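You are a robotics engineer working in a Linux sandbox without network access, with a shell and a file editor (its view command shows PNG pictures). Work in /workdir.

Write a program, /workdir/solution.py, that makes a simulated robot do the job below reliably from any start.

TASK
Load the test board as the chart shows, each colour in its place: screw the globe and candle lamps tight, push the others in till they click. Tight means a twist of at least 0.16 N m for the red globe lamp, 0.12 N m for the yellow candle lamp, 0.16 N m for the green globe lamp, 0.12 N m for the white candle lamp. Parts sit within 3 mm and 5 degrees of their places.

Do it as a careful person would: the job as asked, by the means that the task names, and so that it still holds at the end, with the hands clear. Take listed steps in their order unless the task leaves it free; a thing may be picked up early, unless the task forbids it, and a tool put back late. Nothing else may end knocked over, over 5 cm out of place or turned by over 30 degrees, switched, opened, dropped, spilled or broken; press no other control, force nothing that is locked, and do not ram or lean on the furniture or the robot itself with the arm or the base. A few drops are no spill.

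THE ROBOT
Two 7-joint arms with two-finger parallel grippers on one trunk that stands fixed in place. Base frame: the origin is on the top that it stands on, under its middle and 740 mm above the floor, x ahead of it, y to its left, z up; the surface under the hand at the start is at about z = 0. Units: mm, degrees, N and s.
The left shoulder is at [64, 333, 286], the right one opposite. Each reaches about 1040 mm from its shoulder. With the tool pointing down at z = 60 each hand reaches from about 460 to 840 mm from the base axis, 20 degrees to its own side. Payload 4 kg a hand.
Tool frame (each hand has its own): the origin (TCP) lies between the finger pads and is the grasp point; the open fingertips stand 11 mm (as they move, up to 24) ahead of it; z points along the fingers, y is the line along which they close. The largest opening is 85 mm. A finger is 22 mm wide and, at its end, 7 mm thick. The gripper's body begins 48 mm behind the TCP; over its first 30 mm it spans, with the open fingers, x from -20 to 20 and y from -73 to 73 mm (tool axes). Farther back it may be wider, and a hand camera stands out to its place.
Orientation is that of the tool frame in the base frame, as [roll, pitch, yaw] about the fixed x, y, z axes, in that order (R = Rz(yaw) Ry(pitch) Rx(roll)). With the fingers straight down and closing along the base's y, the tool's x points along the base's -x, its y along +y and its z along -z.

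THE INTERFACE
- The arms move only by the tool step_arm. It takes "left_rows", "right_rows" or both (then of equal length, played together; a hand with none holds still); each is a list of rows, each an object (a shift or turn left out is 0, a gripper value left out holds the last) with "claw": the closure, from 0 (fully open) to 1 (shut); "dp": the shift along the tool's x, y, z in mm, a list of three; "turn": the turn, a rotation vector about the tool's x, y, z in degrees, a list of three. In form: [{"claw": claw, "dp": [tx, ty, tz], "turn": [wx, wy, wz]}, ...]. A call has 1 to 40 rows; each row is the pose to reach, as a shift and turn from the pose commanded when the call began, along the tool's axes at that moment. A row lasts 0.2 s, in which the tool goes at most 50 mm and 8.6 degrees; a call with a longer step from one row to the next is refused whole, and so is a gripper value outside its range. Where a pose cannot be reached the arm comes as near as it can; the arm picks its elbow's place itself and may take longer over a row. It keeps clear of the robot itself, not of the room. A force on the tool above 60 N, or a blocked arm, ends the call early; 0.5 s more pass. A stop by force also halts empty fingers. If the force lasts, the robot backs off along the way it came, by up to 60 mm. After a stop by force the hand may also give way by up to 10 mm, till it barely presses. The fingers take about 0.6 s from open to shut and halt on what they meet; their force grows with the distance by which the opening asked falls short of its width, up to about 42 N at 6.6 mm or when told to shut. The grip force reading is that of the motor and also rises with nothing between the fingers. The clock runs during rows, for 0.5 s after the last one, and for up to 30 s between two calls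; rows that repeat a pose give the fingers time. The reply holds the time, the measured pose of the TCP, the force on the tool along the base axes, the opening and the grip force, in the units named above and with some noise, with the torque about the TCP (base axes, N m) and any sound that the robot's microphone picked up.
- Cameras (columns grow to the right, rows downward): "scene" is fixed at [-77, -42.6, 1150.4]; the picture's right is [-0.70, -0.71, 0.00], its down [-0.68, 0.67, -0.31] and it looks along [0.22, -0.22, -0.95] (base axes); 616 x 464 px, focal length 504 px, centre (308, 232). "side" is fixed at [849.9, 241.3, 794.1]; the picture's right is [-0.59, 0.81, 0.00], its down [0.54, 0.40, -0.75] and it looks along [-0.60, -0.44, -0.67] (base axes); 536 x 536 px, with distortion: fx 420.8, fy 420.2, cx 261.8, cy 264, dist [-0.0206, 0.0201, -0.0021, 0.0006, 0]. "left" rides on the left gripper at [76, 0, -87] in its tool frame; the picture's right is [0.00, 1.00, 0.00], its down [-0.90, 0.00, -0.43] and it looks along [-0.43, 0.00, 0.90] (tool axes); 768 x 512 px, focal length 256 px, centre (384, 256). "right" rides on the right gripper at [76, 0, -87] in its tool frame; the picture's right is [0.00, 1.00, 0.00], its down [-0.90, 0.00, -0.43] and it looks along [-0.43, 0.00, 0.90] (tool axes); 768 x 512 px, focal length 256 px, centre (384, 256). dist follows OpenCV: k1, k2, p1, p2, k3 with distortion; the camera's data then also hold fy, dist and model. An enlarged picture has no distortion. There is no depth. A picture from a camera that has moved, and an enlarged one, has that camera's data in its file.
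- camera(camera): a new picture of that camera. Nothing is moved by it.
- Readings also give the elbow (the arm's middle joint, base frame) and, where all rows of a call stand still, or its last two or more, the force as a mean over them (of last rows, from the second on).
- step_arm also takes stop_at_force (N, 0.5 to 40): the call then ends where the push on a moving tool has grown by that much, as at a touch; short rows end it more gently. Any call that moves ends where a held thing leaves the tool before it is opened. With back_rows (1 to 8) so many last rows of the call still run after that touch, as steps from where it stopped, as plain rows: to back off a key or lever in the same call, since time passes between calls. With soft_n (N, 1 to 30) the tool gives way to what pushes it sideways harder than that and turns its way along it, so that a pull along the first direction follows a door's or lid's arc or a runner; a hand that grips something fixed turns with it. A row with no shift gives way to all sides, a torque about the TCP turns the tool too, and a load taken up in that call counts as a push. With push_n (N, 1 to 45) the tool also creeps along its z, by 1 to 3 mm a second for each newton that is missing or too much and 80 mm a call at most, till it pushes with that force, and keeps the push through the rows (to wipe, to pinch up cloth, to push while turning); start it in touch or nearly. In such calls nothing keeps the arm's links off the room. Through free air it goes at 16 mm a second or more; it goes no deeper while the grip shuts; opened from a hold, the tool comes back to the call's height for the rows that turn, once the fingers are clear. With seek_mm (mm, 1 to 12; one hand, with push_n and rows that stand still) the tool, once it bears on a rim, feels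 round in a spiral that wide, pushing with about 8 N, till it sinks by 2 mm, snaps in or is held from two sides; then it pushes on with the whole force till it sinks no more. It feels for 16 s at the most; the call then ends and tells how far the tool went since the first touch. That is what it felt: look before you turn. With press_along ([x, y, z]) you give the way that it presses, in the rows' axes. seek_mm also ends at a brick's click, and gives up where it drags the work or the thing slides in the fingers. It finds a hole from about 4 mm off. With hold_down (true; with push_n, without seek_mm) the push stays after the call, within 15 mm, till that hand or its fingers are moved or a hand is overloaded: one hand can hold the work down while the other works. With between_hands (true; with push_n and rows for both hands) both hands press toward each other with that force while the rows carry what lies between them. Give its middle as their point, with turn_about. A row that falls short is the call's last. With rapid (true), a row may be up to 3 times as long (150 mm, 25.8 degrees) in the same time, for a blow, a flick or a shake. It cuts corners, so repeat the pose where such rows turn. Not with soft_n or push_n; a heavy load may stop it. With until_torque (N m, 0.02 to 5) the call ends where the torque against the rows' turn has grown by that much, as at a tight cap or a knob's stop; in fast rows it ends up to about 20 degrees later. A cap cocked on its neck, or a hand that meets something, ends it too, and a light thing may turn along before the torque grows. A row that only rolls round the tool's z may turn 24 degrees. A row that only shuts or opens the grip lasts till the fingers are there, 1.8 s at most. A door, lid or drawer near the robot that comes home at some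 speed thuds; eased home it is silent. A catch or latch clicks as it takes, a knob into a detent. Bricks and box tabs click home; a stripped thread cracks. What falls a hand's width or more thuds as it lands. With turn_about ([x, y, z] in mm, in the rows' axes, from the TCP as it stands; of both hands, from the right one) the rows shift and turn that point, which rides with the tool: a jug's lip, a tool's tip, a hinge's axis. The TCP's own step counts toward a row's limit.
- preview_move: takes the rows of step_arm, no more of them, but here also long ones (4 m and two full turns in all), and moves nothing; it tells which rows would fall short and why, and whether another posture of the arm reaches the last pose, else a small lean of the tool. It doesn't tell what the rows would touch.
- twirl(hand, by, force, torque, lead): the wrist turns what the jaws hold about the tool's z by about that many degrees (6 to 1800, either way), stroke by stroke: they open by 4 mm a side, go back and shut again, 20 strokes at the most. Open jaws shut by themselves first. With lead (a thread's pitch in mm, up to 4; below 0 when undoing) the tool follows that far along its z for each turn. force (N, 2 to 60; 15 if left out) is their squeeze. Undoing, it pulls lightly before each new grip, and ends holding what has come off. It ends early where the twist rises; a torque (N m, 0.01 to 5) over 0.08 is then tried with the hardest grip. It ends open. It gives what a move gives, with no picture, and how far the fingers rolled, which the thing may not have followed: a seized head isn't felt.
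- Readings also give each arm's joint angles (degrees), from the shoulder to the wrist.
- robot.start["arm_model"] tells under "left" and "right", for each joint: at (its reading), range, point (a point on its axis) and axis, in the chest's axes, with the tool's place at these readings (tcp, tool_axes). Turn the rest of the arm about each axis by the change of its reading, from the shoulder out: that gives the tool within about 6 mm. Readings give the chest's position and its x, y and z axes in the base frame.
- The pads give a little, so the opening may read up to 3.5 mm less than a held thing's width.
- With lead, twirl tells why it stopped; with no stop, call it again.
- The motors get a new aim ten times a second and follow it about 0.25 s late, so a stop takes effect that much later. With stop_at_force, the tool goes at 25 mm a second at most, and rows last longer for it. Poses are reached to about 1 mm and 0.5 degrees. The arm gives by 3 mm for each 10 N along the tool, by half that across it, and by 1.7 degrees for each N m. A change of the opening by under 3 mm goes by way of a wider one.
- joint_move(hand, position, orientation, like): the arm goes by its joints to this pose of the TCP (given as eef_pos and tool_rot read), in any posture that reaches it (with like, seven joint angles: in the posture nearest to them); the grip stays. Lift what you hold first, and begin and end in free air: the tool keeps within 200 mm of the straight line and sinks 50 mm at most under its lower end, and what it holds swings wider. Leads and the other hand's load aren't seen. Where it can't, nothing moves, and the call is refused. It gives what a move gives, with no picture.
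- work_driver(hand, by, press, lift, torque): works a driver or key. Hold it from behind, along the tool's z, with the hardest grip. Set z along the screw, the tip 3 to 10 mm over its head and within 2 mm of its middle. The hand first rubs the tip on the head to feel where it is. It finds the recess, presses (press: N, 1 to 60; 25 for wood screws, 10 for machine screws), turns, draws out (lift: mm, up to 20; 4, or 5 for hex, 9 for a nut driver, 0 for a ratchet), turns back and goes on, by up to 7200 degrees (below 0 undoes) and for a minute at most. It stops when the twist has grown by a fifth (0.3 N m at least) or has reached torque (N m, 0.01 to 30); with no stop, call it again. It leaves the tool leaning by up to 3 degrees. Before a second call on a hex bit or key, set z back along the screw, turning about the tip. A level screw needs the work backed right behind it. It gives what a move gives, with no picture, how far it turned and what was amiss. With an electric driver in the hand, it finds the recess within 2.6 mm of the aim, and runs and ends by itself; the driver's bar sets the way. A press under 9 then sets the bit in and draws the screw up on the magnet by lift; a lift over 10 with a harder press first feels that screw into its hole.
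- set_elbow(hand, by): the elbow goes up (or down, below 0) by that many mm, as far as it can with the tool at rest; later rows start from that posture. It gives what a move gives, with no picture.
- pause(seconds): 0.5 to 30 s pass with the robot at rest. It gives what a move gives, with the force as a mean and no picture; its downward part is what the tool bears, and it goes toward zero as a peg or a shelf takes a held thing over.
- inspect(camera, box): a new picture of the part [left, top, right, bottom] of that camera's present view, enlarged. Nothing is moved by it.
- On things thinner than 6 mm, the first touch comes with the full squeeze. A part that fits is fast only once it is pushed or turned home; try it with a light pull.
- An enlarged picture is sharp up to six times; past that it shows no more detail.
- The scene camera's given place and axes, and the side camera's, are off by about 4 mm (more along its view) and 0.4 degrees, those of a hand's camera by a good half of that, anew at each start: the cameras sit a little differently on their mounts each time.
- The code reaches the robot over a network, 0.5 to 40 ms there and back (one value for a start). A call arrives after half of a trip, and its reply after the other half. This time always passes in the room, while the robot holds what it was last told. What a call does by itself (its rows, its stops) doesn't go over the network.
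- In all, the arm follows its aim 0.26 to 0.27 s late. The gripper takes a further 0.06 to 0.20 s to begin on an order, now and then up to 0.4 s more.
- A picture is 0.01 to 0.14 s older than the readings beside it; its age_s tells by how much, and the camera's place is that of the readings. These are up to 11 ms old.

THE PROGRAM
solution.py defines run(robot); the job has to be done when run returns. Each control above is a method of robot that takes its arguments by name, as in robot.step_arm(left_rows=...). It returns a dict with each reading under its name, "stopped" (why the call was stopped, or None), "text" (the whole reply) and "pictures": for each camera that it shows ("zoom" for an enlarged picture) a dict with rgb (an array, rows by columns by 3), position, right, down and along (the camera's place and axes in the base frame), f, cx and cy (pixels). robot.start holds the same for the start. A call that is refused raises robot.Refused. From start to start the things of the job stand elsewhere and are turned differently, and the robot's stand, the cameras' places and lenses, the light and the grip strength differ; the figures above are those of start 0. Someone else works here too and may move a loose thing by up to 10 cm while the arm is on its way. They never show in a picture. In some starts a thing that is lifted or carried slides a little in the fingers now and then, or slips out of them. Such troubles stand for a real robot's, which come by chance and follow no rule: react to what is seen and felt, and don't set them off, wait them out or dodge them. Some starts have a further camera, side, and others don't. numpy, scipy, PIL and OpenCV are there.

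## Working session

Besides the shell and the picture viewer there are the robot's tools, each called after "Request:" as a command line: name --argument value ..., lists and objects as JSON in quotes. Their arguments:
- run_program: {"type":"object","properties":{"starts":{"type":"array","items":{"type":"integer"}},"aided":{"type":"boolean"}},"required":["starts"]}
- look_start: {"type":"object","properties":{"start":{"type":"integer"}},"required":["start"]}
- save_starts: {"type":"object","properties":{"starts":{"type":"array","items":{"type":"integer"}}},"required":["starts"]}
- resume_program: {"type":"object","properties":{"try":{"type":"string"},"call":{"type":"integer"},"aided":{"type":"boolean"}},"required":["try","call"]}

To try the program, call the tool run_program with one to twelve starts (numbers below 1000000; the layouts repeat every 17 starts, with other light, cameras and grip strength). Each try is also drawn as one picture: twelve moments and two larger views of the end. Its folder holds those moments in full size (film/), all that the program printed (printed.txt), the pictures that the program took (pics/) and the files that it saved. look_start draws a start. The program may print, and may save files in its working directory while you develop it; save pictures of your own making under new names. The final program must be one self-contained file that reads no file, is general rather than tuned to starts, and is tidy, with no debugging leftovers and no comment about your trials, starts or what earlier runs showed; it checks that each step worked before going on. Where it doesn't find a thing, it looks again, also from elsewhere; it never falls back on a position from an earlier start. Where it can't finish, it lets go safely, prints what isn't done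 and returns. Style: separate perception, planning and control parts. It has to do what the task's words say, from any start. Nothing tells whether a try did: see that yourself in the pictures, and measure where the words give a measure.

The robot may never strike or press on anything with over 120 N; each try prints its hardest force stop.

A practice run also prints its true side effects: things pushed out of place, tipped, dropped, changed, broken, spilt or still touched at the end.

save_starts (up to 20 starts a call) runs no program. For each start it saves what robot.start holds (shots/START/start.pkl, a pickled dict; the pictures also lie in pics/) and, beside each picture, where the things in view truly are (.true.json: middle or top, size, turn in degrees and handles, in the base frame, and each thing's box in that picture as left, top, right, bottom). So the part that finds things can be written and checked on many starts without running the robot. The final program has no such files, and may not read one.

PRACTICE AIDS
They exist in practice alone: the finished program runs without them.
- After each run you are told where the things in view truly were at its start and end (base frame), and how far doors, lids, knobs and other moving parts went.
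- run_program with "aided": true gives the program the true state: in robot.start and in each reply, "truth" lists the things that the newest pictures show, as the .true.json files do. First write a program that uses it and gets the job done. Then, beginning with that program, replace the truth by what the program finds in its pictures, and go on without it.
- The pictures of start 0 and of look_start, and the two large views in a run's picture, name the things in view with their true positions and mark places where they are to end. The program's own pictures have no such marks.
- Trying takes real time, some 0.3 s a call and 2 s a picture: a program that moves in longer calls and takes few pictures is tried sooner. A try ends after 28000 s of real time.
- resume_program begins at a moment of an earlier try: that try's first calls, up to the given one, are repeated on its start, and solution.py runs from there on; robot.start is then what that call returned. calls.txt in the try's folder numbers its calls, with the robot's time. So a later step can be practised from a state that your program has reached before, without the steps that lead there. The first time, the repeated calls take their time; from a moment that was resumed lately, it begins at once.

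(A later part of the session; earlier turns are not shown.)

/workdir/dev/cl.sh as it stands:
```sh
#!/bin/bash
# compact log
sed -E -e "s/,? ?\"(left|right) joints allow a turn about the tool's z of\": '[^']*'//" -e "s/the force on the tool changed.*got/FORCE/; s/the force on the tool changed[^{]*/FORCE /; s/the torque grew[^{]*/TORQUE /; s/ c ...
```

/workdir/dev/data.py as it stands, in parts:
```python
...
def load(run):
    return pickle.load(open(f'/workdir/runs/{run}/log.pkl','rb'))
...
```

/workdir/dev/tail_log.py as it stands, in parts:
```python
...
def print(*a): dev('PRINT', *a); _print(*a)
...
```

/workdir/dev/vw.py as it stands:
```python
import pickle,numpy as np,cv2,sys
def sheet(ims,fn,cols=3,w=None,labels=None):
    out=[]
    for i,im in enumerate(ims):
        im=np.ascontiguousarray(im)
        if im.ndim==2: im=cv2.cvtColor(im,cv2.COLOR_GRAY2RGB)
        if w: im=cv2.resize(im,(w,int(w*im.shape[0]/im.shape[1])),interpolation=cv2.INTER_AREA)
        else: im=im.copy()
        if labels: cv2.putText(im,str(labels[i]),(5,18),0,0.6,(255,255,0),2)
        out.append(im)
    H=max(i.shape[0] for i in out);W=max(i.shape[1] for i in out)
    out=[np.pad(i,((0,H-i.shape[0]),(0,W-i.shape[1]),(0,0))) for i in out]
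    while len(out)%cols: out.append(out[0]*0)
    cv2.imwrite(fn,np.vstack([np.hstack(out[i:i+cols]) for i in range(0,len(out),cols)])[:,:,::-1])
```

View /workdir/start0/pics/000_side.png

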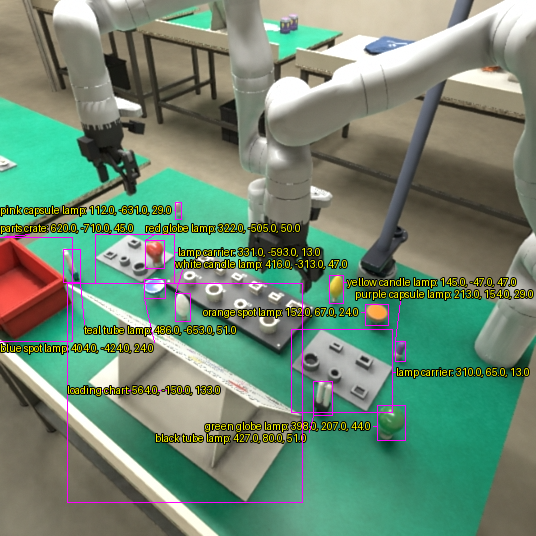

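```bash
cd /workdir && dev/cl.sh runs/010_start0/dev.txt | cut -c1-190 | tail -n +231 | grep -v "stop_at_force\|until_torque\|set_elbow\|twist_further" | head -190
```

```text
[318 636s] >> carry
[319 639s] >> plug_in
[320 639s] measure_held black q 0.58 d [ 0.8 -0.6 3.9] [ 0.9 3.1 -0.7] tip [247.3 -97.6 62.6] tilt 3.5 yaw 90.6 ERR(0) [ 0.2 -3.6 -8. ] tilt 4 dyaw 0.6
[322 643s] enter 0.6
[323 645s] r 4 {'push_n': (14.0), 'press_along': array([ 0.1, -0. , 1. ])} p [247.8, -88.6, 118.5] w 11.8 F [-1.9, 1.8, 1.6] Tz 0.02 {}
[325 646s] measure_held black q 0.59 d [ 0.3 0.6 -1.5] [-0.8 -0.1 0.2] tip [ 249. -101.2 69.1] tilt 1.2 yaw 90.0 ERR(0) [ 0.1 -3.7 -6.5] tilt 8 dyaw 1.0
[330 652s] enter 1.8
[331 653s] r 4 {'push_n': (14.0), 'press_along': array([ 0.1, -0. , 1. ])} p [248.4, -88.9, 117.2] w 11.8 F [-2.0, -0.5, 10.0] Tz -0.03 {}
[333 654s] measure_held black q 0.46 d [-4.1 0.1 -1.9] [ 0. -4.7 0.1] tip [ 247.9 -105.1 66.2] tilt 5.0 yaw 89.9 ERR(0) [-0. -2.7 -4.5] tilt 8 dyaw 0.9
[338 660s] enter 4.3
[339 674s] r 4 {'push_n': (14.0), 'press_along': array([ 0.1, -0. , 1. ]), 'seek_mm': np.int64(3)} p [248.6, -98.5, 116.8] w 11.8 F [-0.1, -2.5, -0.6] Tz 0.11 row 4: it sank and bears again,
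[341 676s] >> confirm:black
[342 676s] is_home black True tip [248.7 -99.4 28. ] tilt 0.0 yaw 90.1 ERR(0) [-0.3 0.6 -0.5] tilt 0 dyaw -2.9
[342 676s] >> examine:teal
[344 680s] presence teal 0.18 tip [ 486.4 -651.9 -0.7] tilt 0.8 yaw -108.9 ERR(0) [ 0.6 0.4 -1.2] tilt 0 dyaw -0.9
[345 680s] presence teal 0.19 tip [ 486.4 -651.9 -0.7] tilt 0.8 yaw -108.9 ERR(0) [ 0.6 0.4 -1.2] tilt 0 dyaw -0.9
[345 680s] measure_lamp teal 1 q 0.52 tip [ 486.1 -653.6 -1.9] tilt 0.8 yaw -107.3 ERR(0) [ 0.4 -1.2 -2.4] tilt 0 dyaw 0.7
[345 680s] best right lean 24 w 12.4 open 34.4 at [ 4.3 0. 87.8] cost 0.8
[345 680s] >> pick:teal
[347 685s] measure_lamp teal 2 q 0.37 tip [ 485.6 -651.2 0.6] tilt 0.8 yaw -108.1 ERR(0) [-0.1 1.1 0.1] tilt 0 dyaw -0.1
[350 689s] measure_lamp teal 3 q 0.39 tip [ 485.5 -651.8 -0.2] tilt 0.8 yaw -109.1 ERR(0) [-0.2 0.5 -0.7] tilt 0 dyaw -1.1
[355 694s] measure_held teal q 0.57 d [-0.2 0.1 8. ] [ 0.1 0.8 -0.4] tip [ 486.2 -648.9 13.9] tilt 0.2 yaw -109.1 ERR(0) [ 0.3 5.3 -6.6] tilt 0 dyaw 0.9
[355 694s] >> carry
[356 698s] >> plug_in
[357 698s] measure_held teal q 0.70 d [-0.4 0. 0.5] [ 0.1 -0.2 0.4] tip [ 248.5 -398.3 68. ] tilt 0.2 yaw -90.2 ERR(0) [-0.4 5.5 -6.5] tilt 0 dyaw -0.2
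[362 704s] enter 2.6
[363 705s] r 4 {'push_n': (14.0), 'press_along': array([ 0.4, -0. , 0.9])} p [249.6, -408.9, 124.3] w 12.3 F [-1.0, 0.3, 12.7] Tz -0.01 {}
[365 706s] measure_held teal q 0.71 d [ 0.1 0.3 -0. ] [-0.2 0.2 0.3] tip [ 248.9 -399.3 62.7] tilt 0.6 yaw -90.0 ERR(0) [-0.2 5.2 -6.8] tilt 1 dyaw 0.0
[370 712s] enter 2.8
[371 713s] r 4 {'push_n': (14.0), 'press_along': array([0.4, 0. , 0.9])} p [249.6, -408.9, 124.5] w 12.3 F [0.0, -0.2, 13.5] Tz -0.02 {}
[373 714s] measure_held teal q 0.71 d [ 0. -0. -0.] [ 0. -0. 0.] tip [ 249.5 -398.9 62.7] tilt 0.5 yaw -89.9 ERR(0) [-0.6 5.5 -6.8] tilt 0 dyaw 0.1
[375 717s] enter 7.5
[376 735s] r 4 {'push_n': (14.0), 'press_along': array([ 0.4, -0. , 0.9]), 'seek_mm': np.int64(3)} p [249.4, -409.8, 124.3] w 12.3 F [0.4, 4.4, 6.2] Tz -0.02 {, 'the right tool went since th
[378 736s] measure_held teal q 0.73 d [ 0.1 0.3 -0.5] [-0.1 0.1 0.1] tip [ 248.2 -402.3 65.1] tilt 0.8 yaw -89.2 ERR(0) [-0.7 5.4 -6.4] tilt 1 dyaw -0.2
[380 739s] enter 3.0
[381 741s] r 4 {'push_n': (14.0), 'press_along': array([0.4, 0. , 0.9])} p [248.6, -408.3, 124.2] w 12.3 F [-1.9, 1.7, 15.6] Tz 0.0 {}
[383 742s] measure_held teal q 0.72 d [ 0. -0.1 -0.1] [ 0.1 -0. 0.1] tip [ 247.8 -398.3 62.9] tilt 0.1 yaw -90.0 ERR(0) [-0.3 5.7 -6.6] tilt 0 dyaw -0.0
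[388 747s] enter 9.9
[389 764s] r 4 {'push_n': (14.0), 'press_along': array([0.4, 0. , 0.9]), 'seek_mm': np.int64(3)} p [249.4, -406.6, 129.4] w 12.3 F [2.4, -1.5, 8.6] Tz -0.09 {, 'the right tool went since the
[391 765s] measure_held teal q 0.70 d [-0.3 -0.3 -0.2] [ 0.2 -0.2 -0.2] tip [ 247.1 -395.7 65.1] tilt 0.2 yaw -89.2 ERR(0) [-0.9 6.1 -6.4] tilt 0 dyaw -0.2
[396 771s] enter 8.6
[397 788s] r 4 {'push_n': (14.0), 'press_along': array([0.4, 0. , 0.9]), 'seek_mm': np.int64(3)} p [246.2, -410.2, 129.4] w 12.3 F [5.4, 1.1, 7.8] Tz 0.0 {, 'the right tool went since the fi
[398 789s] PRINT teal tube lamp: the teal tube lamp did not click in
[398 789s] >> free_hands
[398 789s] >> set_down
[398 789s] >> carry
[400 793s] measure_held teal q 0.57 d [-1.4 0.2 0.9] [-0.4 -0.9 -0.2] tip [ 484.4 -650.4 40.3] tilt 1.5 yaw -108.8 ERR(0) [ 0.7 6.3 -7.2] tilt 2 dyaw 0.2
[405 799s] >> examine:teal
[408 801s] measure_lamp teal 1 q 0.36 tip [ 484. -652.7 -4.1] tilt 0.8 yaw -104.0 ERR(0) [-0.7 2.6 -4.6] tilt 0 dyaw 5.0
[408 801s] best right lean 24 w 12.4 open 34.4 at [ 4.3 0. 87.8] cost 0.8
[408 801s] >> pick:teal
[410 803s] measure_lamp teal 2 q 0.54 tip [ 484.4 -654.6 -1. ] tilt 0.8 yaw -108.1 ERR(0) [-0.3 0.7 -1.5] tilt 0 dyaw 0.9
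[413 808s] measure_lamp teal 3 q 0.55 tip [ 484.5 -654.3 -1.7] tilt 0.8 yaw -108.3 ERR(0) [-0.3 1. -2.2] tilt 0 dyaw 0.7
[417 812s] measure_held teal q 0.56 d [-1.1 0. 4.4] [ 0.1 0.9 -0.5] tip [ 485. -651.6 15.7] tilt 0.4 yaw -107.9 ERR(0) [ 1.1 4.7 -5.9] tilt 0 dyaw 1.1
[417 812s] >> carry
[418 816s] >> plug_in
[419 816s] measure_held teal q 0.70 d [-0.6 -0. 0.6] [ 0.3 -0.4 0.6] tip [ 250.1 -397.4 66.8] tilt 0.3 yaw -90.8 ERR(0) [-0.9 5.3 -5.7] tilt 0 dyaw 0.2
[423 821s] enter 3.5
[424 828s] r 4 {'push_n': (14.0), 'press_along': array([ 0.4, -0. , 0.9]), 'seek_mm': np.int64(3)} p [249.3, -404.8, 114.3] w 11.9 F [0.0, -0.4, 0.5] Tz 0.02 row 4: it sank and bears again, 
[426 830s] >> confirm:teal
[427 830s] is_home teal True tip [ 249.1 -399.4 28. ] tilt 0.0 yaw -89.9 ERR(0) [ 0.1 0.6 -0.5] tilt 0 dyaw 0.1
[428 834s] >> examine:orange
[430 837s] presence pink 0.28 tip [212.5 154.8 0.4] tilt 0.0 yaw 52.7 ERR(0) [100.5 785.8 0.4] tilt 0 dyaw -49.3
[434 840s] measure_lamp orange 2 q 0.29 tip [151. 66.5 -1.7] tilt 0.0 yaw 114.7 ERR(0) [-1. -0.5 -2.2] tilt 0 dyaw 10.7
[434 840s] best left lean 12 w 48.3 open 70.3 at [-1.1 -1.1 50.5] cost 1.3
[434 840s] >> pick:orange
[437 849s] measure_lamp orange 3 q 0.31 tip [150.6 67.2 -2. ] tilt 0.0 yaw 101.2 ERR(0) [-1.4 0.2 -2.5] tilt 0 dyaw -2.8
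[440 853s] measure_lamp orange 4 q 0.34 tip [150.7 67.1 -2. ] tilt 0.0 yaw 113.7 ERR(0) [-1.3 0.1 -2.5] tilt 0 dyaw 9.7
[444 858s] measure_held orange q 0.73 d [-2.9 0.1 2.5] [-0.2 -1.1 -0.1] tip [152.7 66.7 14.7] tilt 1.0 yaw 113.7 ERR(0) [ 1.2 -0.2 -4.8] tilt 1 dyaw 9.7
[444 858s] >> carry
[444 858s] PRINT orange spot lamp: no clear way was found
[444 858s] >> free_hands
[444 858s] >> set_down
[444 858s] >> carry
[446 859s] measure_held orange q 0.75 d [-2.8 0.1 0.8] [-0.2 -2.7 0. ] tip [153.3 67.3 35.7] tilt 2.5 yaw 114.1 ERR(0) [ 2.3 -0.4 -6.8] tilt 1 dyaw 10.1
[451 868s] >> examine:orange
[453 870s] presence orange -0.70 tip [150.7 67.1 -2. ] tilt 0.0 yaw 113.7 ERR(0) [-16.3 4.1 6.5] tilt 64 dyaw 8.7
[453 870s] PRINT orange spot lamp: the orange spot lamp is no longer where it was
[453 870s] >> free_hands
[454 871s] >> find_again:orange
[454 871s] >> overview
[460 878s] find orange 0.71 tip [145. 67. 4.7] tilt 64.0 yaw -74.1 ERR(0) [-1.1 0.8 0. ] tilt 64 dyaw 0.9
[460 878s] >> examine:orange
[462 883s] presence orange 0.08 tip [145. 67. 4.7] tilt 64.0 yaw -74.1 ERR(0) [-1.1 0.8 0. ] tilt 64 dyaw 0.9
[466 886s] measure_lamp orange 2 q 0.40 tip [144.8 65. 6.7] tilt 64.6 yaw 108.6 ERR(0) [-1.2 -0.9 1.8] tilt 64 dyaw 3.6
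[466 886s] best left lean 24 w 48.3 open 70.3 at [ 5.4 5.4 53.4] cost 1.4
[466 886s] >> pick:orange
[468 892s] measure_lamp orange 3 q 0.42 tip [142.1 63.8 7.2] tilt 68.6 yaw 109.0 ERR(0) [-3.1 -0.7 0.8] tilt 64 dyaw 4.0
[471 896s] measure_lamp orange 4 q 0.39 tip [141.1 63.3 7.4] tilt 69.9 yaw 107.5 ERR(0) [-3.8 -0.9 0.5] tilt 64 dyaw 2.5
[476 902s] measure_held orange q 0.84 d [ 3.8 -1.6 7.6] [ 1.9 14.5 0.6] tip [137.2 65. 19.3] tilt 55.6 yaw 117.3 ERR(0) [-9.6 0. -2.5] tilt 64 dyaw 11.3
[476 902s] >> carry
[476 902s] PRINT orange spot lamp: no clear way was found
[476 902s] >> free_hands
[476 902s] >> set_down
[476 902s] >> carry
[478 904s] measure_held orange q 0.90 d [-1.6 -1.2 0.9] [ 1.6 -1.2 0.3] tip [139.4 63.7 48. ] tilt 71.0 yaw 105.0 ERR(0) [-11.5 -0.1 0.6] tilt 78 dyaw 9.0
[482 909s] >> find_again:green
[482 909s] >> overview
[488 918s] find green 0.50 tip [397.5 206.5 -0.8] tilt 0.0 yaw -29.4 ERR(0) [-0.5 -0.5 -0.8] tilt 0 dyaw -82.4
[488 918s] >> find_again:purple
[488 918s] >> overview
[502 951s] find purple 0.00 None
[502 951s] PRINT purple capsule lamp: the purple capsule lamp was not found
[502 951s] >> free_hands
[502 951s] >> find_again:purple
[502 951s] >> overview
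[518 983s] find purple 0.00 None
[518 983s] PRINT purple capsule lamp: the purple capsule lamp was not found
[518 983s] >> free_hands
[518 983s] >> find_again:purple
[518 983s] >> overview
[533 1006s] find purple 0.00 None
[533 1006s] PRINT purple capsule lamp: the purple capsule lamp was not found
[533 1006s] >> free_hands
[534 1008s] >> examine:red
[537 1012s] measure_lamp red 1 q 0.46 tip [ 321.1 -503.6 4.7] tilt 0.0 yaw 49.9 ERR(0) [-0.9 1.4 -1.3] tilt 0 dyaw -18.1
[537 1012s] best right lean 0 w 48.5 open 70.5 at [-0. 0. 70.7] cost 0.2
[537 1012s] >> pick:red
[539 1017s] measure_lamp red 2 q 0.41 tip [ 321.6 -504. 4.7] tilt 0.0 yaw 43.6 ERR(0) [-0.4 1. -1.3] tilt 0 dyaw -24.4
[542 1021s] measure_lamp red 3 q 0.41 tip [ 321.6 -504.1 4.6] tilt 0.0 yaw 51.9 ERR(0) [-0.4 0.9 -1.4] tilt 0 dyaw -16.1
[547 1027s] measure_held red q 0.37 d [4. 0.2 0. ] [ 0.2 4.2 -0.1] tip [ 322.4 -500.5 24.4] tilt 4.1 yaw 51.9 ERR(0) [ 0.1 1.4 -1.7] tilt 0 dyaw -16.1
[547 1027s] >> carry
[548 1031s] >> start_thread
[549 1031s] measure_held red q 0.45 d [-4.8 0.4 1.6] [-0.4 -4. 0.2] tip [ 329.4 -125.1 75.6] tilt 3.8 yaw 120.0 ERR(0) [ 0.7 0. -2.5] tilt 4 dyaw -16.0
[551 1034s] enter -1.6
[553 1039s] >> screw_home:red
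[580 1098s] >> confirm:red
[581 1098s] is_home red True tip [ 324.8 -123.3 28. ] tilt 0.0 yaw 90.1 ERR(0) [-0.2 0.7 -0. ] tilt 0 dyaw -45.9
[582 1100s] >> examine:green
[584 1102s] presence pink 0.27 tip [212.5 154.8 0.4] tilt 0.0 yaw 52.7 ERR(0) [100.5 785.8 0.4] tilt 0 dyaw -49.3
[585 1102s] measure_lamp green 1 q 0.31 tip [399.6 208.4 -3.3] tilt 0.0 yaw -22.1 ERR(0) [ 1.6 1.4 -3.3] tilt 0 dyaw -75.1
[585 1102s] best right lean 0 w 48.5 open 70.5 at [ 0. -0. 70.7] cost 0.3
[586 1104s] >> pick:green
[588 1106s] measure_lamp green 2 q 0.27 tip [398.6 208.1 -2.1] tilt 0.0 yaw -3.0 ERR(0) [ 0.6 1.1 -2.1] tilt 0 dyaw -56.0
[591 1111s] measure_lamp green 3 q 0.30 tip [399.2 208.3 -3. ] tilt 0.0 yaw 13.5 ERR(0) [ 1.2 1.3 -3. ] tilt 0 dyaw -39.5
[595 1115s] measure_held green q 0.37 d [1. 0.2 1. ] [ 0.3 1.7 -0. ] tip [398.4 208.1 17.4] tilt 1.7 yaw 13.7 ERR(0) [ 1.5 1.7 -2.6] tilt 0 dyaw -39.3
[595 1115s] >> carry
[596 1120s] >> start_thread
[597 1120s] measure_held green q 0.42 d [-9. 0.6 -0.7] [-0.3 -8.7 0.1] tip [ 329. -299.1 77.6] tilt 9.0 yaw -75.0 ERR(0) [ 2.2 -2.4 -1.9] tilt 2 dyaw -39.0
[602 1125s] enter 5.4
[603 1128s] r 4 {'push_n': np.int64(8), 'press_along': array([-0.1, 0. , 1. ]), 'seek_mm': np.int64(4)} p [326.5, -294.4, 108.4] w 48.1 F [0.5, 0.6, 0.6] Tz -0.05 row 4: it sank and bears ag
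[605 1133s] >> screw_home:green
[635 1191s] >> confirm:green
[636 1191s] is_home green True tip [ 325. -291.3 28. ] tilt 0.0 yaw 90.1 ERR(0) [-0. 0.7 -0. ] tilt 0 dyaw -53.9
[637 1195s] >> examine:orange
[639 1198s] presence pink 0.26 tip [212.5 154.8 0.4] tilt 0.0 yaw 52.7 ERR(0) [100.5 785.8 0.4] tilt 0 dyaw -49.3
[643 1201s] measure_lamp orange 2 q 0.41 tip [151.6 70. 2.5] tilt 64.0 yaw -102.9 ERR(0) [-2.9 2. -2.2] tilt 64 dyaw -29.9
[643 1201s] best None
[643 1201s] best right lean 24 w 48.3 open 70.3 at [ 3.5 -12.9 56.4] cost 3.6
[644 1208s] >> pick:orange
[644 1208s] PRINT orange spot lamp: no clear way was found
[644 1208s] >> free_hands
[644 1208s] >> examine:orange
[650 1215s] measure_lamp orange 2 q 0.55 tip [152.9 65. 5.4] tilt 64.9 yaw -68.2 ERR(0) [-0.9 -0.2 0.4] tilt 64 dyaw 4.8
[650 1215s] best left lean 24 w 48.3 open 70.3 at [-5.4 -5.4 53.4] cost 1.5
[650 1215s] >> pick:orange
[653 1223s] measure_lamp orange 3 q 0.41 tip [152.8 65.1 5.6] tilt 64.9 yaw -67.7 ERR(0) [-1. -0.1 0.5] tilt 64 dyaw 5.3
[655 1227s] measure_lamp orange 4 q 0.38 tip [152.9 65.2 5.3] tilt 64.8 yaw -66.7 ERR(0) [-1. 0.1 0.3] tilt 64 dyaw 6.3
[659 1231s] measure_held orange q 0.92 d [-0.9 -0.3 10.4] [0.1 7.7 0. ] tip [145. 63.4 18.8] tilt 57.2 yaw -61.2 ERR(0) [-10.4 2. -4.5] tilt 64 dyaw 11.8
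[659 1231s] >> carry
[659 1231s] PRINT orange spot lamp: no clear way was found
[659 1231s] >> free_hands
[659 1231s] >> set_down
[659 1231s] >> carry
[661 1233s] measure_held orange q 0.96 d [-1.4 0. 0.5] [-0. -1.3 -0.2] tip [151.7 66.9 46. ] tilt 66.3 yaw -67.9 ERR(0) [-11.9 1.8 -2.5] tilt 72 dyaw 10.1
[666 1240s] >> examine:orange
[672 1245s] presence orange 0.19 tip [152.9 65.2 5.3] tilt 64.8 yaw -66.7 ERR(0) [-10. 3.1 0.3] tilt 64 dyaw 4.3
[672 1245s] measure_lamp orange 2 q 0.32 tip [162.5 73.8 -4.3] tilt 55.7 yaw 99.0 ERR(0) [-3.7 6. -6. ] tilt 64 dyaw -10.0
[672 1245s] best left lean 24 w 48.3 open 70.3 at [ 7.6 7.6 55.4] cost 1.4
[672 1245s] >> pick:orange
[674 1249s] measure_lamp orange 3 q 0.35 tip [162.5 74.1 -4.1] tilt 55.8 yaw 109.7 ERR(0) [-3.7 6.4 -5.9] tilt 64 dyaw 0.7
[677 1254s] measure_lamp orange 4 q 0.34 tip [161.5 73.7 -3. ] tilt 57.2 yaw 136.5 ERR(0) [-4.2 6.3 -5.3] tilt 64 dyaw 27.5
[682 1260s] measure_held orange q 0.87 d [-4.4 -0.7 1.8] [ 0.4 -1.8 0.3] tip [155.5 64.5 14.2] tilt 58.8 yaw 135.2 ERR(0) [-8.8 8.2 -5.6] tilt 64 dyaw 27.2
[682 1260s] >> carry
[682 1260s] PRINT orange spot lamp: no clear way was found
[682 1260s] >> free_hands
[682 1260s] >> set_down
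[682 1260s] >> carry
[684 1262s] measure_held orange q 0.93 d [-2.9 -0.3 -0.2] [ 0.3 -3.5 0.2] tip [157.9 74.5 38.5] tilt 60.4 yaw 134.4 ERR(0) [-9.9 8.5 -5.9] tilt 62 dyaw 25.4
[689 1268s] >> examine:pink
[692 1285s] measure_lamp pink 1 q 0.70 tip [215.1 153.9 2.3] tilt 0.0 yaw 53.8 ERR(0) [103.1 784.9 2.3] tilt 0 dyaw -48.2
[692 1285s] best right lean 12 w 16.4 open 38.4 at [ 2.1 0.6 51.3] cost 0.5
[692 1285s] >> pick:pink
[692 1285s] PRINT pink capsule lamp: no clear way was found
[692 1285s] >> free_hands
[694 1305s] >> examine:pink
[697 1308s] measure_lamp pink 1 q 0.70 tip [215.4 153.8 2.6] tilt 0.0 yaw 53.7 ERR(0) [103.4 784.8 2.6] tilt 0 dyaw -48.3
[697 1308s] best right lean 12 w 16.4 open 38.4 at [ 2.1 0.6 51.3] cost 0.5
[697 1308s] >> pick:pink
[697 1308s] PRINT pink capsule lamp: no clear way was found
```

```bash
cd /workdir && ls shots | head -50; ls shots/0 shots/0/pics; python - <<'E'
import json,glob
for s in range(17):
    f=glob.glob(f'shots/{s}/pics/*.true.json')
    T={}
    for g in f:
        d=json.load(open(g)); d=d if isinstance(d,list) else d.get('things',d)
        for t in d: T[(t['name'],tuple(t['centre'][:2]) if 'carrier' in t['name'] else 0)]=t
    print(s,' '.join(f"{k[0].split()[0] if 'carrier' not in k[0] else 'car'}({t['centre'][0]:.0f},{t['centre'][1]:.0f}{'/L%d'%t['tilt'] if t.get('tilt',0)>3 else ''})" for k,t in sorted(T.items(),key=lambda kv:kv[0][0])))
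E
```

```text
0
1
10
1000
11
12
13
14
15
16
17
18
2
20
21
3
34
35
4
5
5003
6
7
77777
8
9
shots/0:
pics
start.pkl

shots/0/pics:
000_left.json
000_left.png
000_left.true.json
000_right.json
000_right.png
000_right.true.json
000_scene.json
000_scene.png
000_scene.true.json
000_side.json
000_side.png
000_side.true.json
0 black(427,80) blue(404,-424) green(398,207) car(310,65) car(331,-593) loading(564,-150) orange(152,67) parts(620,-710) pink(112,-631) purple(213,154) red(322,-505) teal(486,-653) white(416,-313) yellow(145,-47)
1 black(420,58) blue(359,-641) green(85,169) car(329,-455) car(310,165) loading(573,-138) orange(378,-65) parts(620,-610) pink(294,-343/L56) purple(120,17) red(415,-315) teal(407,-203) white(140,-419) yellow(532,244)
2 black(83,99) blue(479,-321) green(547,221) car(314,-365) car(310,265) loading(559,-64) orange(382,23) parts(620,-510) pink(144,-188) purple(419,-68) red(319,-446) teal(130,-274) white(98,-417) yellow(201,166)
3 black(426,208) blue(379,-273) green(271,442/L84) car(310,-115) car(338,541) loading(575,120) orange(117,431) parts(620,-260) pink(47,-165) purple(195,421) red(157,-92) teal(429,-115) white(142,-239) yellow(171,518)
4 black(417,-55) blue(198,-558) green(80,107) car(310,165) car(310,-465) loading(580,-208) orange(251,63) pink(228,-624) purple(439,118) red(402,-296) teal(412,-405) white(191,-461/L96) yellow(358,309)
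5 black(428,284/L93) blue(464,-218) green(423,555) car(189,-129) car(271,522) loading(573,199) orange(234,437) parts(620,-260) pink(212,-97) purple(386,217) red(381,-108) teal(457,-131) white(188,74) yellow(189,285)
6 black(84,24) blue(190,-592) green(138,93) car(310,-565) car(310,65) loading(573,-244) orange(498,79) parts(620,-710) pink(480,-622) purple(179,-69) red(388,-204) teal(412,-274) white(297,-735) yellow(399,229)
7 black(264,294) blue(169,-330) green(101,167) car(310,-265) car(310,365) loading(544,-46) orange(288,451) parts(620,-410) pink(221,-223) purple(408,165) red(129,-216) teal(365,-353) white(440,-318) yellow(469,436)
8 black(83,611) blue(156,-110) green(408,388) car(338,558) car(350,-61) loading(573,247) parts(620,-210) pink(437,-235) purple(513,641) red(416,-20) teal(215,-221) white(170,45) yellow(322,484)
9 black(421,289) blue(216,-360) green(403,90) car(310,-465) car(310,165) loading(552,-45) orange(212,65) parts(620,-610) pink(556,-326) purple(209,315) red(337,-347/L58) teal(131,-510) white(238,-618) yellow(506,222)
10 black(427,480) blue(205,-319) green(72,220) car(272,-265) car(310,365) loading(561,113) orange(179,421) parts(620,-410) pink(437,-404) purple(67,63) red(297,-179) teal(464,-221) white(161,-117) yellow(434,420)
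11 black(423,481) blue(126,-187) green(344,537) car(310,-215) car(310,415) loading(581,77) orange(309,413) pink(407,123) purple(420,282) red(404,-153) teal(217,-155/L93) white(180,3) yellow(374,287)
12 black(381,280) blue(393,31) green(428,505) car(268,472) car(310,-165) loading(556,192) orange(242,557) pink(461,-88) purple(401,434) red(140,175/L78) teal(154,17) white(88,42) yellow(399,350)
13 black(434,345) blue(182,-546) green(172,319) car(310,-365) car(310,265) loading(594,-95) orange(513,279) parts(620,-510) pink(206,-330) purple(362,350) red(403,20) teal(406,-349) white(291,-502) yellow(156,439)
14 black(341,624/L93) blue(278,-345) green(170,383) car(310,465) car(280,-151) loading(584,89) orange(504,399) parts(620,-310) pink(441,-45) purple(431,346) red(155,-257) teal(279,-194) white(426,76) yellow(451,596)
15 black(313,351) blue(320,-178) green(422,297/L78) car(310,-265) car(310,365) loading(536,-34) orange(148,256) parts(620,-410) pink(136,-103) purple(204,468) red(254,-425) teal(112,-165) white(424,-335) yellow(438,384)
16 black(141,271) blue(288,-355/L69) green(450,287) car(310,315) car(362,-328) loading(585,-82) orange(386,175) parts(620,-460) pink(152,-76) purple(145,370) red(320,-213) teal(234,-279) white(228,-396) yellow(115,126)
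```

```bash
cd /workdir && ls -t v | head -10; cat dev/m1.py; cat dev/data.py
```

```text
o1.txt
m_tube.png
m_candle.png
m_globe.png
m_spot.png
b.png
a.png
o2.txt
c.png
s1.png
from job import *
import inspect
np.set_printoptions(precision=2,suppress=True,linewidth=200)
# dev copy of lamp_edges that also returns the corner indices
src=inspect.getsource(sol.lamp_edges).replace('def lamp_edges','def le')
src=src.replace("found.append((points[shown], outward[shown],","k=np.searchsorted(ends, along, 'right') - 1; off=sum(len(q.corners) for q in lamp.kind.pieces[:lamp.kind.pieces.index(piece)]); ix=np.column_stack([order[k]+off,order[k+1]+off,(along-ends[k])/lengths[k]])\n        found.append((ix[shown], points[shown], outward[shown],")
src=src.replace("points, normals, tables = (","ix, points, normals, tables = (").replace("return find_edges(view, T, points[seen], normals[seen], reach, rate)","e=find_edges(view, T, points[seen], normals[seen], reach, rate); e.ix=ix[seen]; return e")
exec(src)
def prof(f,k,x=0.): return ('L',f,np.array(k,float),x)
SH={'globe':[prof('metal',[(0,4.5),(1.5,5.5),(4,9),(7,12),(8.5,13),(26,13)]),prof('own',[(26,13),(32,13.7)]),prof('own',[(32,13.7),(40,15.5)]),prof('own',[(40,15.5),(47,19)]),prof('own',[(47,19),(55,22.7),(59.5,24.1),(64,24.5),(70,23.7),(75,21.5),(80,18),(85,11.5),(87.3,5.5),(88,.1)])],
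'candle':[prof('metal',[(0,3),(3,4.3),(6,6.3),(8,6.9),(23,6.9)]),prof('own',[(23,8.2),(29,10.3)]),prof('own',[(29,10.3),(37,15),(44,17),(50,17.5),(58,17),(66,15),(75,11.7),(84,8),(91,4.5),(93.5,2.8),(94.5,.5)])],
'tube':[('B','own',np.array([15.6,12.3,0,16,0.]),0),('B','own',np.array([32.4,18,16,37,3.]),0),('T','white',np.array([(37,6.2),(95,6.2),(98,5.4),(100.2,3.1),(101,.1),(7.3,0)]),0)],
'capsule':[('B','white',np.array([13,5,0,12.5,0]),0),prof('white',[(12.5,8.4),(24,8.4)]),prof('own',[(24,8),(50,8),(53.5,7.3),(56.2,5.2),(57.6,2.6),(58,.1)])],
'spot':[('P','metal',np.zeros(1),0),('B','white',np.array([16,10,7,18,0.]),0),prof('metal',[(18,9),(26,16.5),(34,21.5),(39.3,24)]),prof('own',[(39.3,24.8),(46.2,24.8)]),prof('metal',[(46.2,24.6),(46.9,24.6)]),prof('own',[(46.9,22.3),(47,22.3)])]}
def build(name,d):
    out=[];i=0;txt=[]
    for t,f,k,x in SH[name]:
        r0=k[4] if t=='B' else 0
        k=k+d[i:i+k.size].reshape(k.shape); i+=k.size; txt.append((f,np.round(k,1).tolist()))
        if t=='L': out.append(lathed(f,k))
        if t=='T': out+=[lathed(f,k[:-1],s*k[-1,0]) for s in(-1,1)]
        if t=='B': out.append(block(f,k[0],k[1],k[2:4],rounding=k[4] if r0 else 0))
        if t=='P': out+=[block(f,1.6,1.6,(0,7),x) for x in(-2.65,2.65)]
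    return out,txt
def groups(j,name):
    G={}
    for l in j.log:
        if l['key']!='zoom' or l['held']: continue
        tag=l['tag'].split(':')
        if tag[0] not in('examine','pick','confirm'): continue
        c=tag[1]; t=j.truth(l['n'],c) or (c=='pink' and j.truth(l['n'],'purple'))
        if not t or t['tilt'] or j.L[c].kind.name!=name: continue
        G.setdefault((c,tuple(t['centre']),t['yaw']),[]).append((l['n'],t))
    return G
for name in sys.argv[2:]:
  data=[]
  for run in sys.argv[1].split(','):
    j=J(run)
    for (c,ce,yaw),vs in groups(j,name).items():
        t=vs[0][1]; j.at(vs[0][0]); ob=Obstacles(j.w.solids(without=[j.L[c]]))
        data.append((j.L[c],flat_pose(*ce[:2],yaw,t['foot_top_z'][0]),[j.view(n) for n,_ in vs[:6]],ob))
  nd=sum(k.size for _,_,k,_ in SH[name]); x=np.zeros(nd+3*len(data)); kind=data[0][0].kind
  for it,reach in enumerate((2,1.5,1,1,.8)):
    kind.pieces=build(name,x[:nd])[0]
    P=lambda x,i:data[i][1]@flat_pose(*x[nd+3*i:nd+3*i+3])
    E=[(i,e) for i,(l,T,V,ob) in enumerate(data) for v in V if (e:=le(v,l,P(x,i),ob,reach))]
    def res(x):
        C=np.vstack([p.corners for p in build(name,x[:nd])[0]]); R=[x[:nd]/.5,x[nd:]/.35]
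        for i,e in E:
            e.points=C[e.ix[:,0].astype(int)]*(1-e.ix[:,2:])+C[e.ix[:,1].astype(int)]*e.ix[:,2:]; R.append(e.residuals(P(x,i)))
        return np.concatenate(R)
    x=least_squares(res,x,max_nfev=4).x; res(x)
    print(name,len(E),np.mean(np.concatenate([e.strength*np.exp(-(e.misses(P(x,i))/(.5+.5*e.pixel_size))**2) for i,e in E])).round(2),end='; ')
  print(x[nd:]); [print('  ',t) for t in build(name,x[:nd])[1]]
  sheet([crop_on(e.view,data[i][0],P(x,i),True,320,e) for i,e in E][:20],f'../v/m_{name}.png',5)
import sys; sys.path.insert(0,'/workdir/dev')
import pickle,glob,json,re,time
import numpy as np, cv2
from vw import sheet
def load(run):
    return pickle.load(open(f'/workdir/runs/{run}/log.pkl','rb'))
def runs(n): return sorted([p.split('/')[-2] for p in glob.glob(f'/workdir/runs/{n}_start*/log.pkl')],key=lambda s:int(s.split('start')[1]))
def truth(D):
    T={}
    for l in D['log']:
        for t in l['state'].get('truth',[]):
            k=t['name'].split()[0] if t['name'].endswith('lamp') else t['name']+(str(t['centre'][1]) if 'carrier' in t['name'] else '')
            T[k]=t
    return T
def proj(p,X):
    d=np.atleast_2d(X)-p['position']; z=d@p['along']
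    return np.c_[p['cx']+p['f']*(d@p['right'])/z,p['cy']+p['f']*(d@p['down'])/z],z
from scipy.spatial.transform import Rotation as Rot
def tool_of(st,s):
    import sol
    return sol.pose(st[s+'_eef_pos'],Rot.from_euler('xyz',st[s+'_tool_rot'],degrees=True).as_matrix())
def views_of(D,filt=lambda l:True):
    import sol
    op={c:sol.Optics(sol.HAND_CAMERA if c!='scene' else sol.camera_pose([l for l in D['log'] if l['cam']=='scene'][0]['pic'])) for c in('left','right','scene')}; models={s:sol.ArmModel(D['start'],s) for s in sol.SIDES}
    for c in op: op[c].balance([l['pic']['rgb'] for l in D['log'] if l['cam']==c and l['box'] is None][:3])
    V=[]
    for l in D['log']:
        if not filt(l): continue
        st=l['state']; c=l['cam']; arms=[]
        for s in sol.SIDES:
            so=models[s].solids(np.array(st[s+'_joint angles'])); arms+=so if s!=c else so[:2]
        v=sol.View(l['pic'],op[c],arms,*((tool_of(st,c),st[c+'_width']) if c!='scene' else ()))
        v.tag=l['tag']; v.cam=c; V.append(v)
    return V
PAL=np.array([(60,40,60),(128,128,128),(255,255,255),(0,0,0),(255,0,0),(255,140,0),(255,255,0),(0,255,0),(0,90,60),(0,230,255),(0,0,255),(150,0,220),(255,150,200),(90,70,20)],np.uint8)
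def draw_lamp(im,view,lamp,T,col=(255,255,0)):
    import sol
    for pc in lamp.kind.pieces:
        h=cv2.convexHull((view.project(sol.place(T,pc.corners))*16).astype(np.int32)); cv2.polylines(im,[h],True,col,1,cv2.LINE_AA,4)
def lamp_err(lamp,T,t):
    import sol
    c=lamp.kind.corners; mid=sol.place(T,(c.min(0)+c.max(0))/2)
    return mid-t['centre'], sol.angle_between(T[:3,2],sol.UP), t.get('tilt',0)
```

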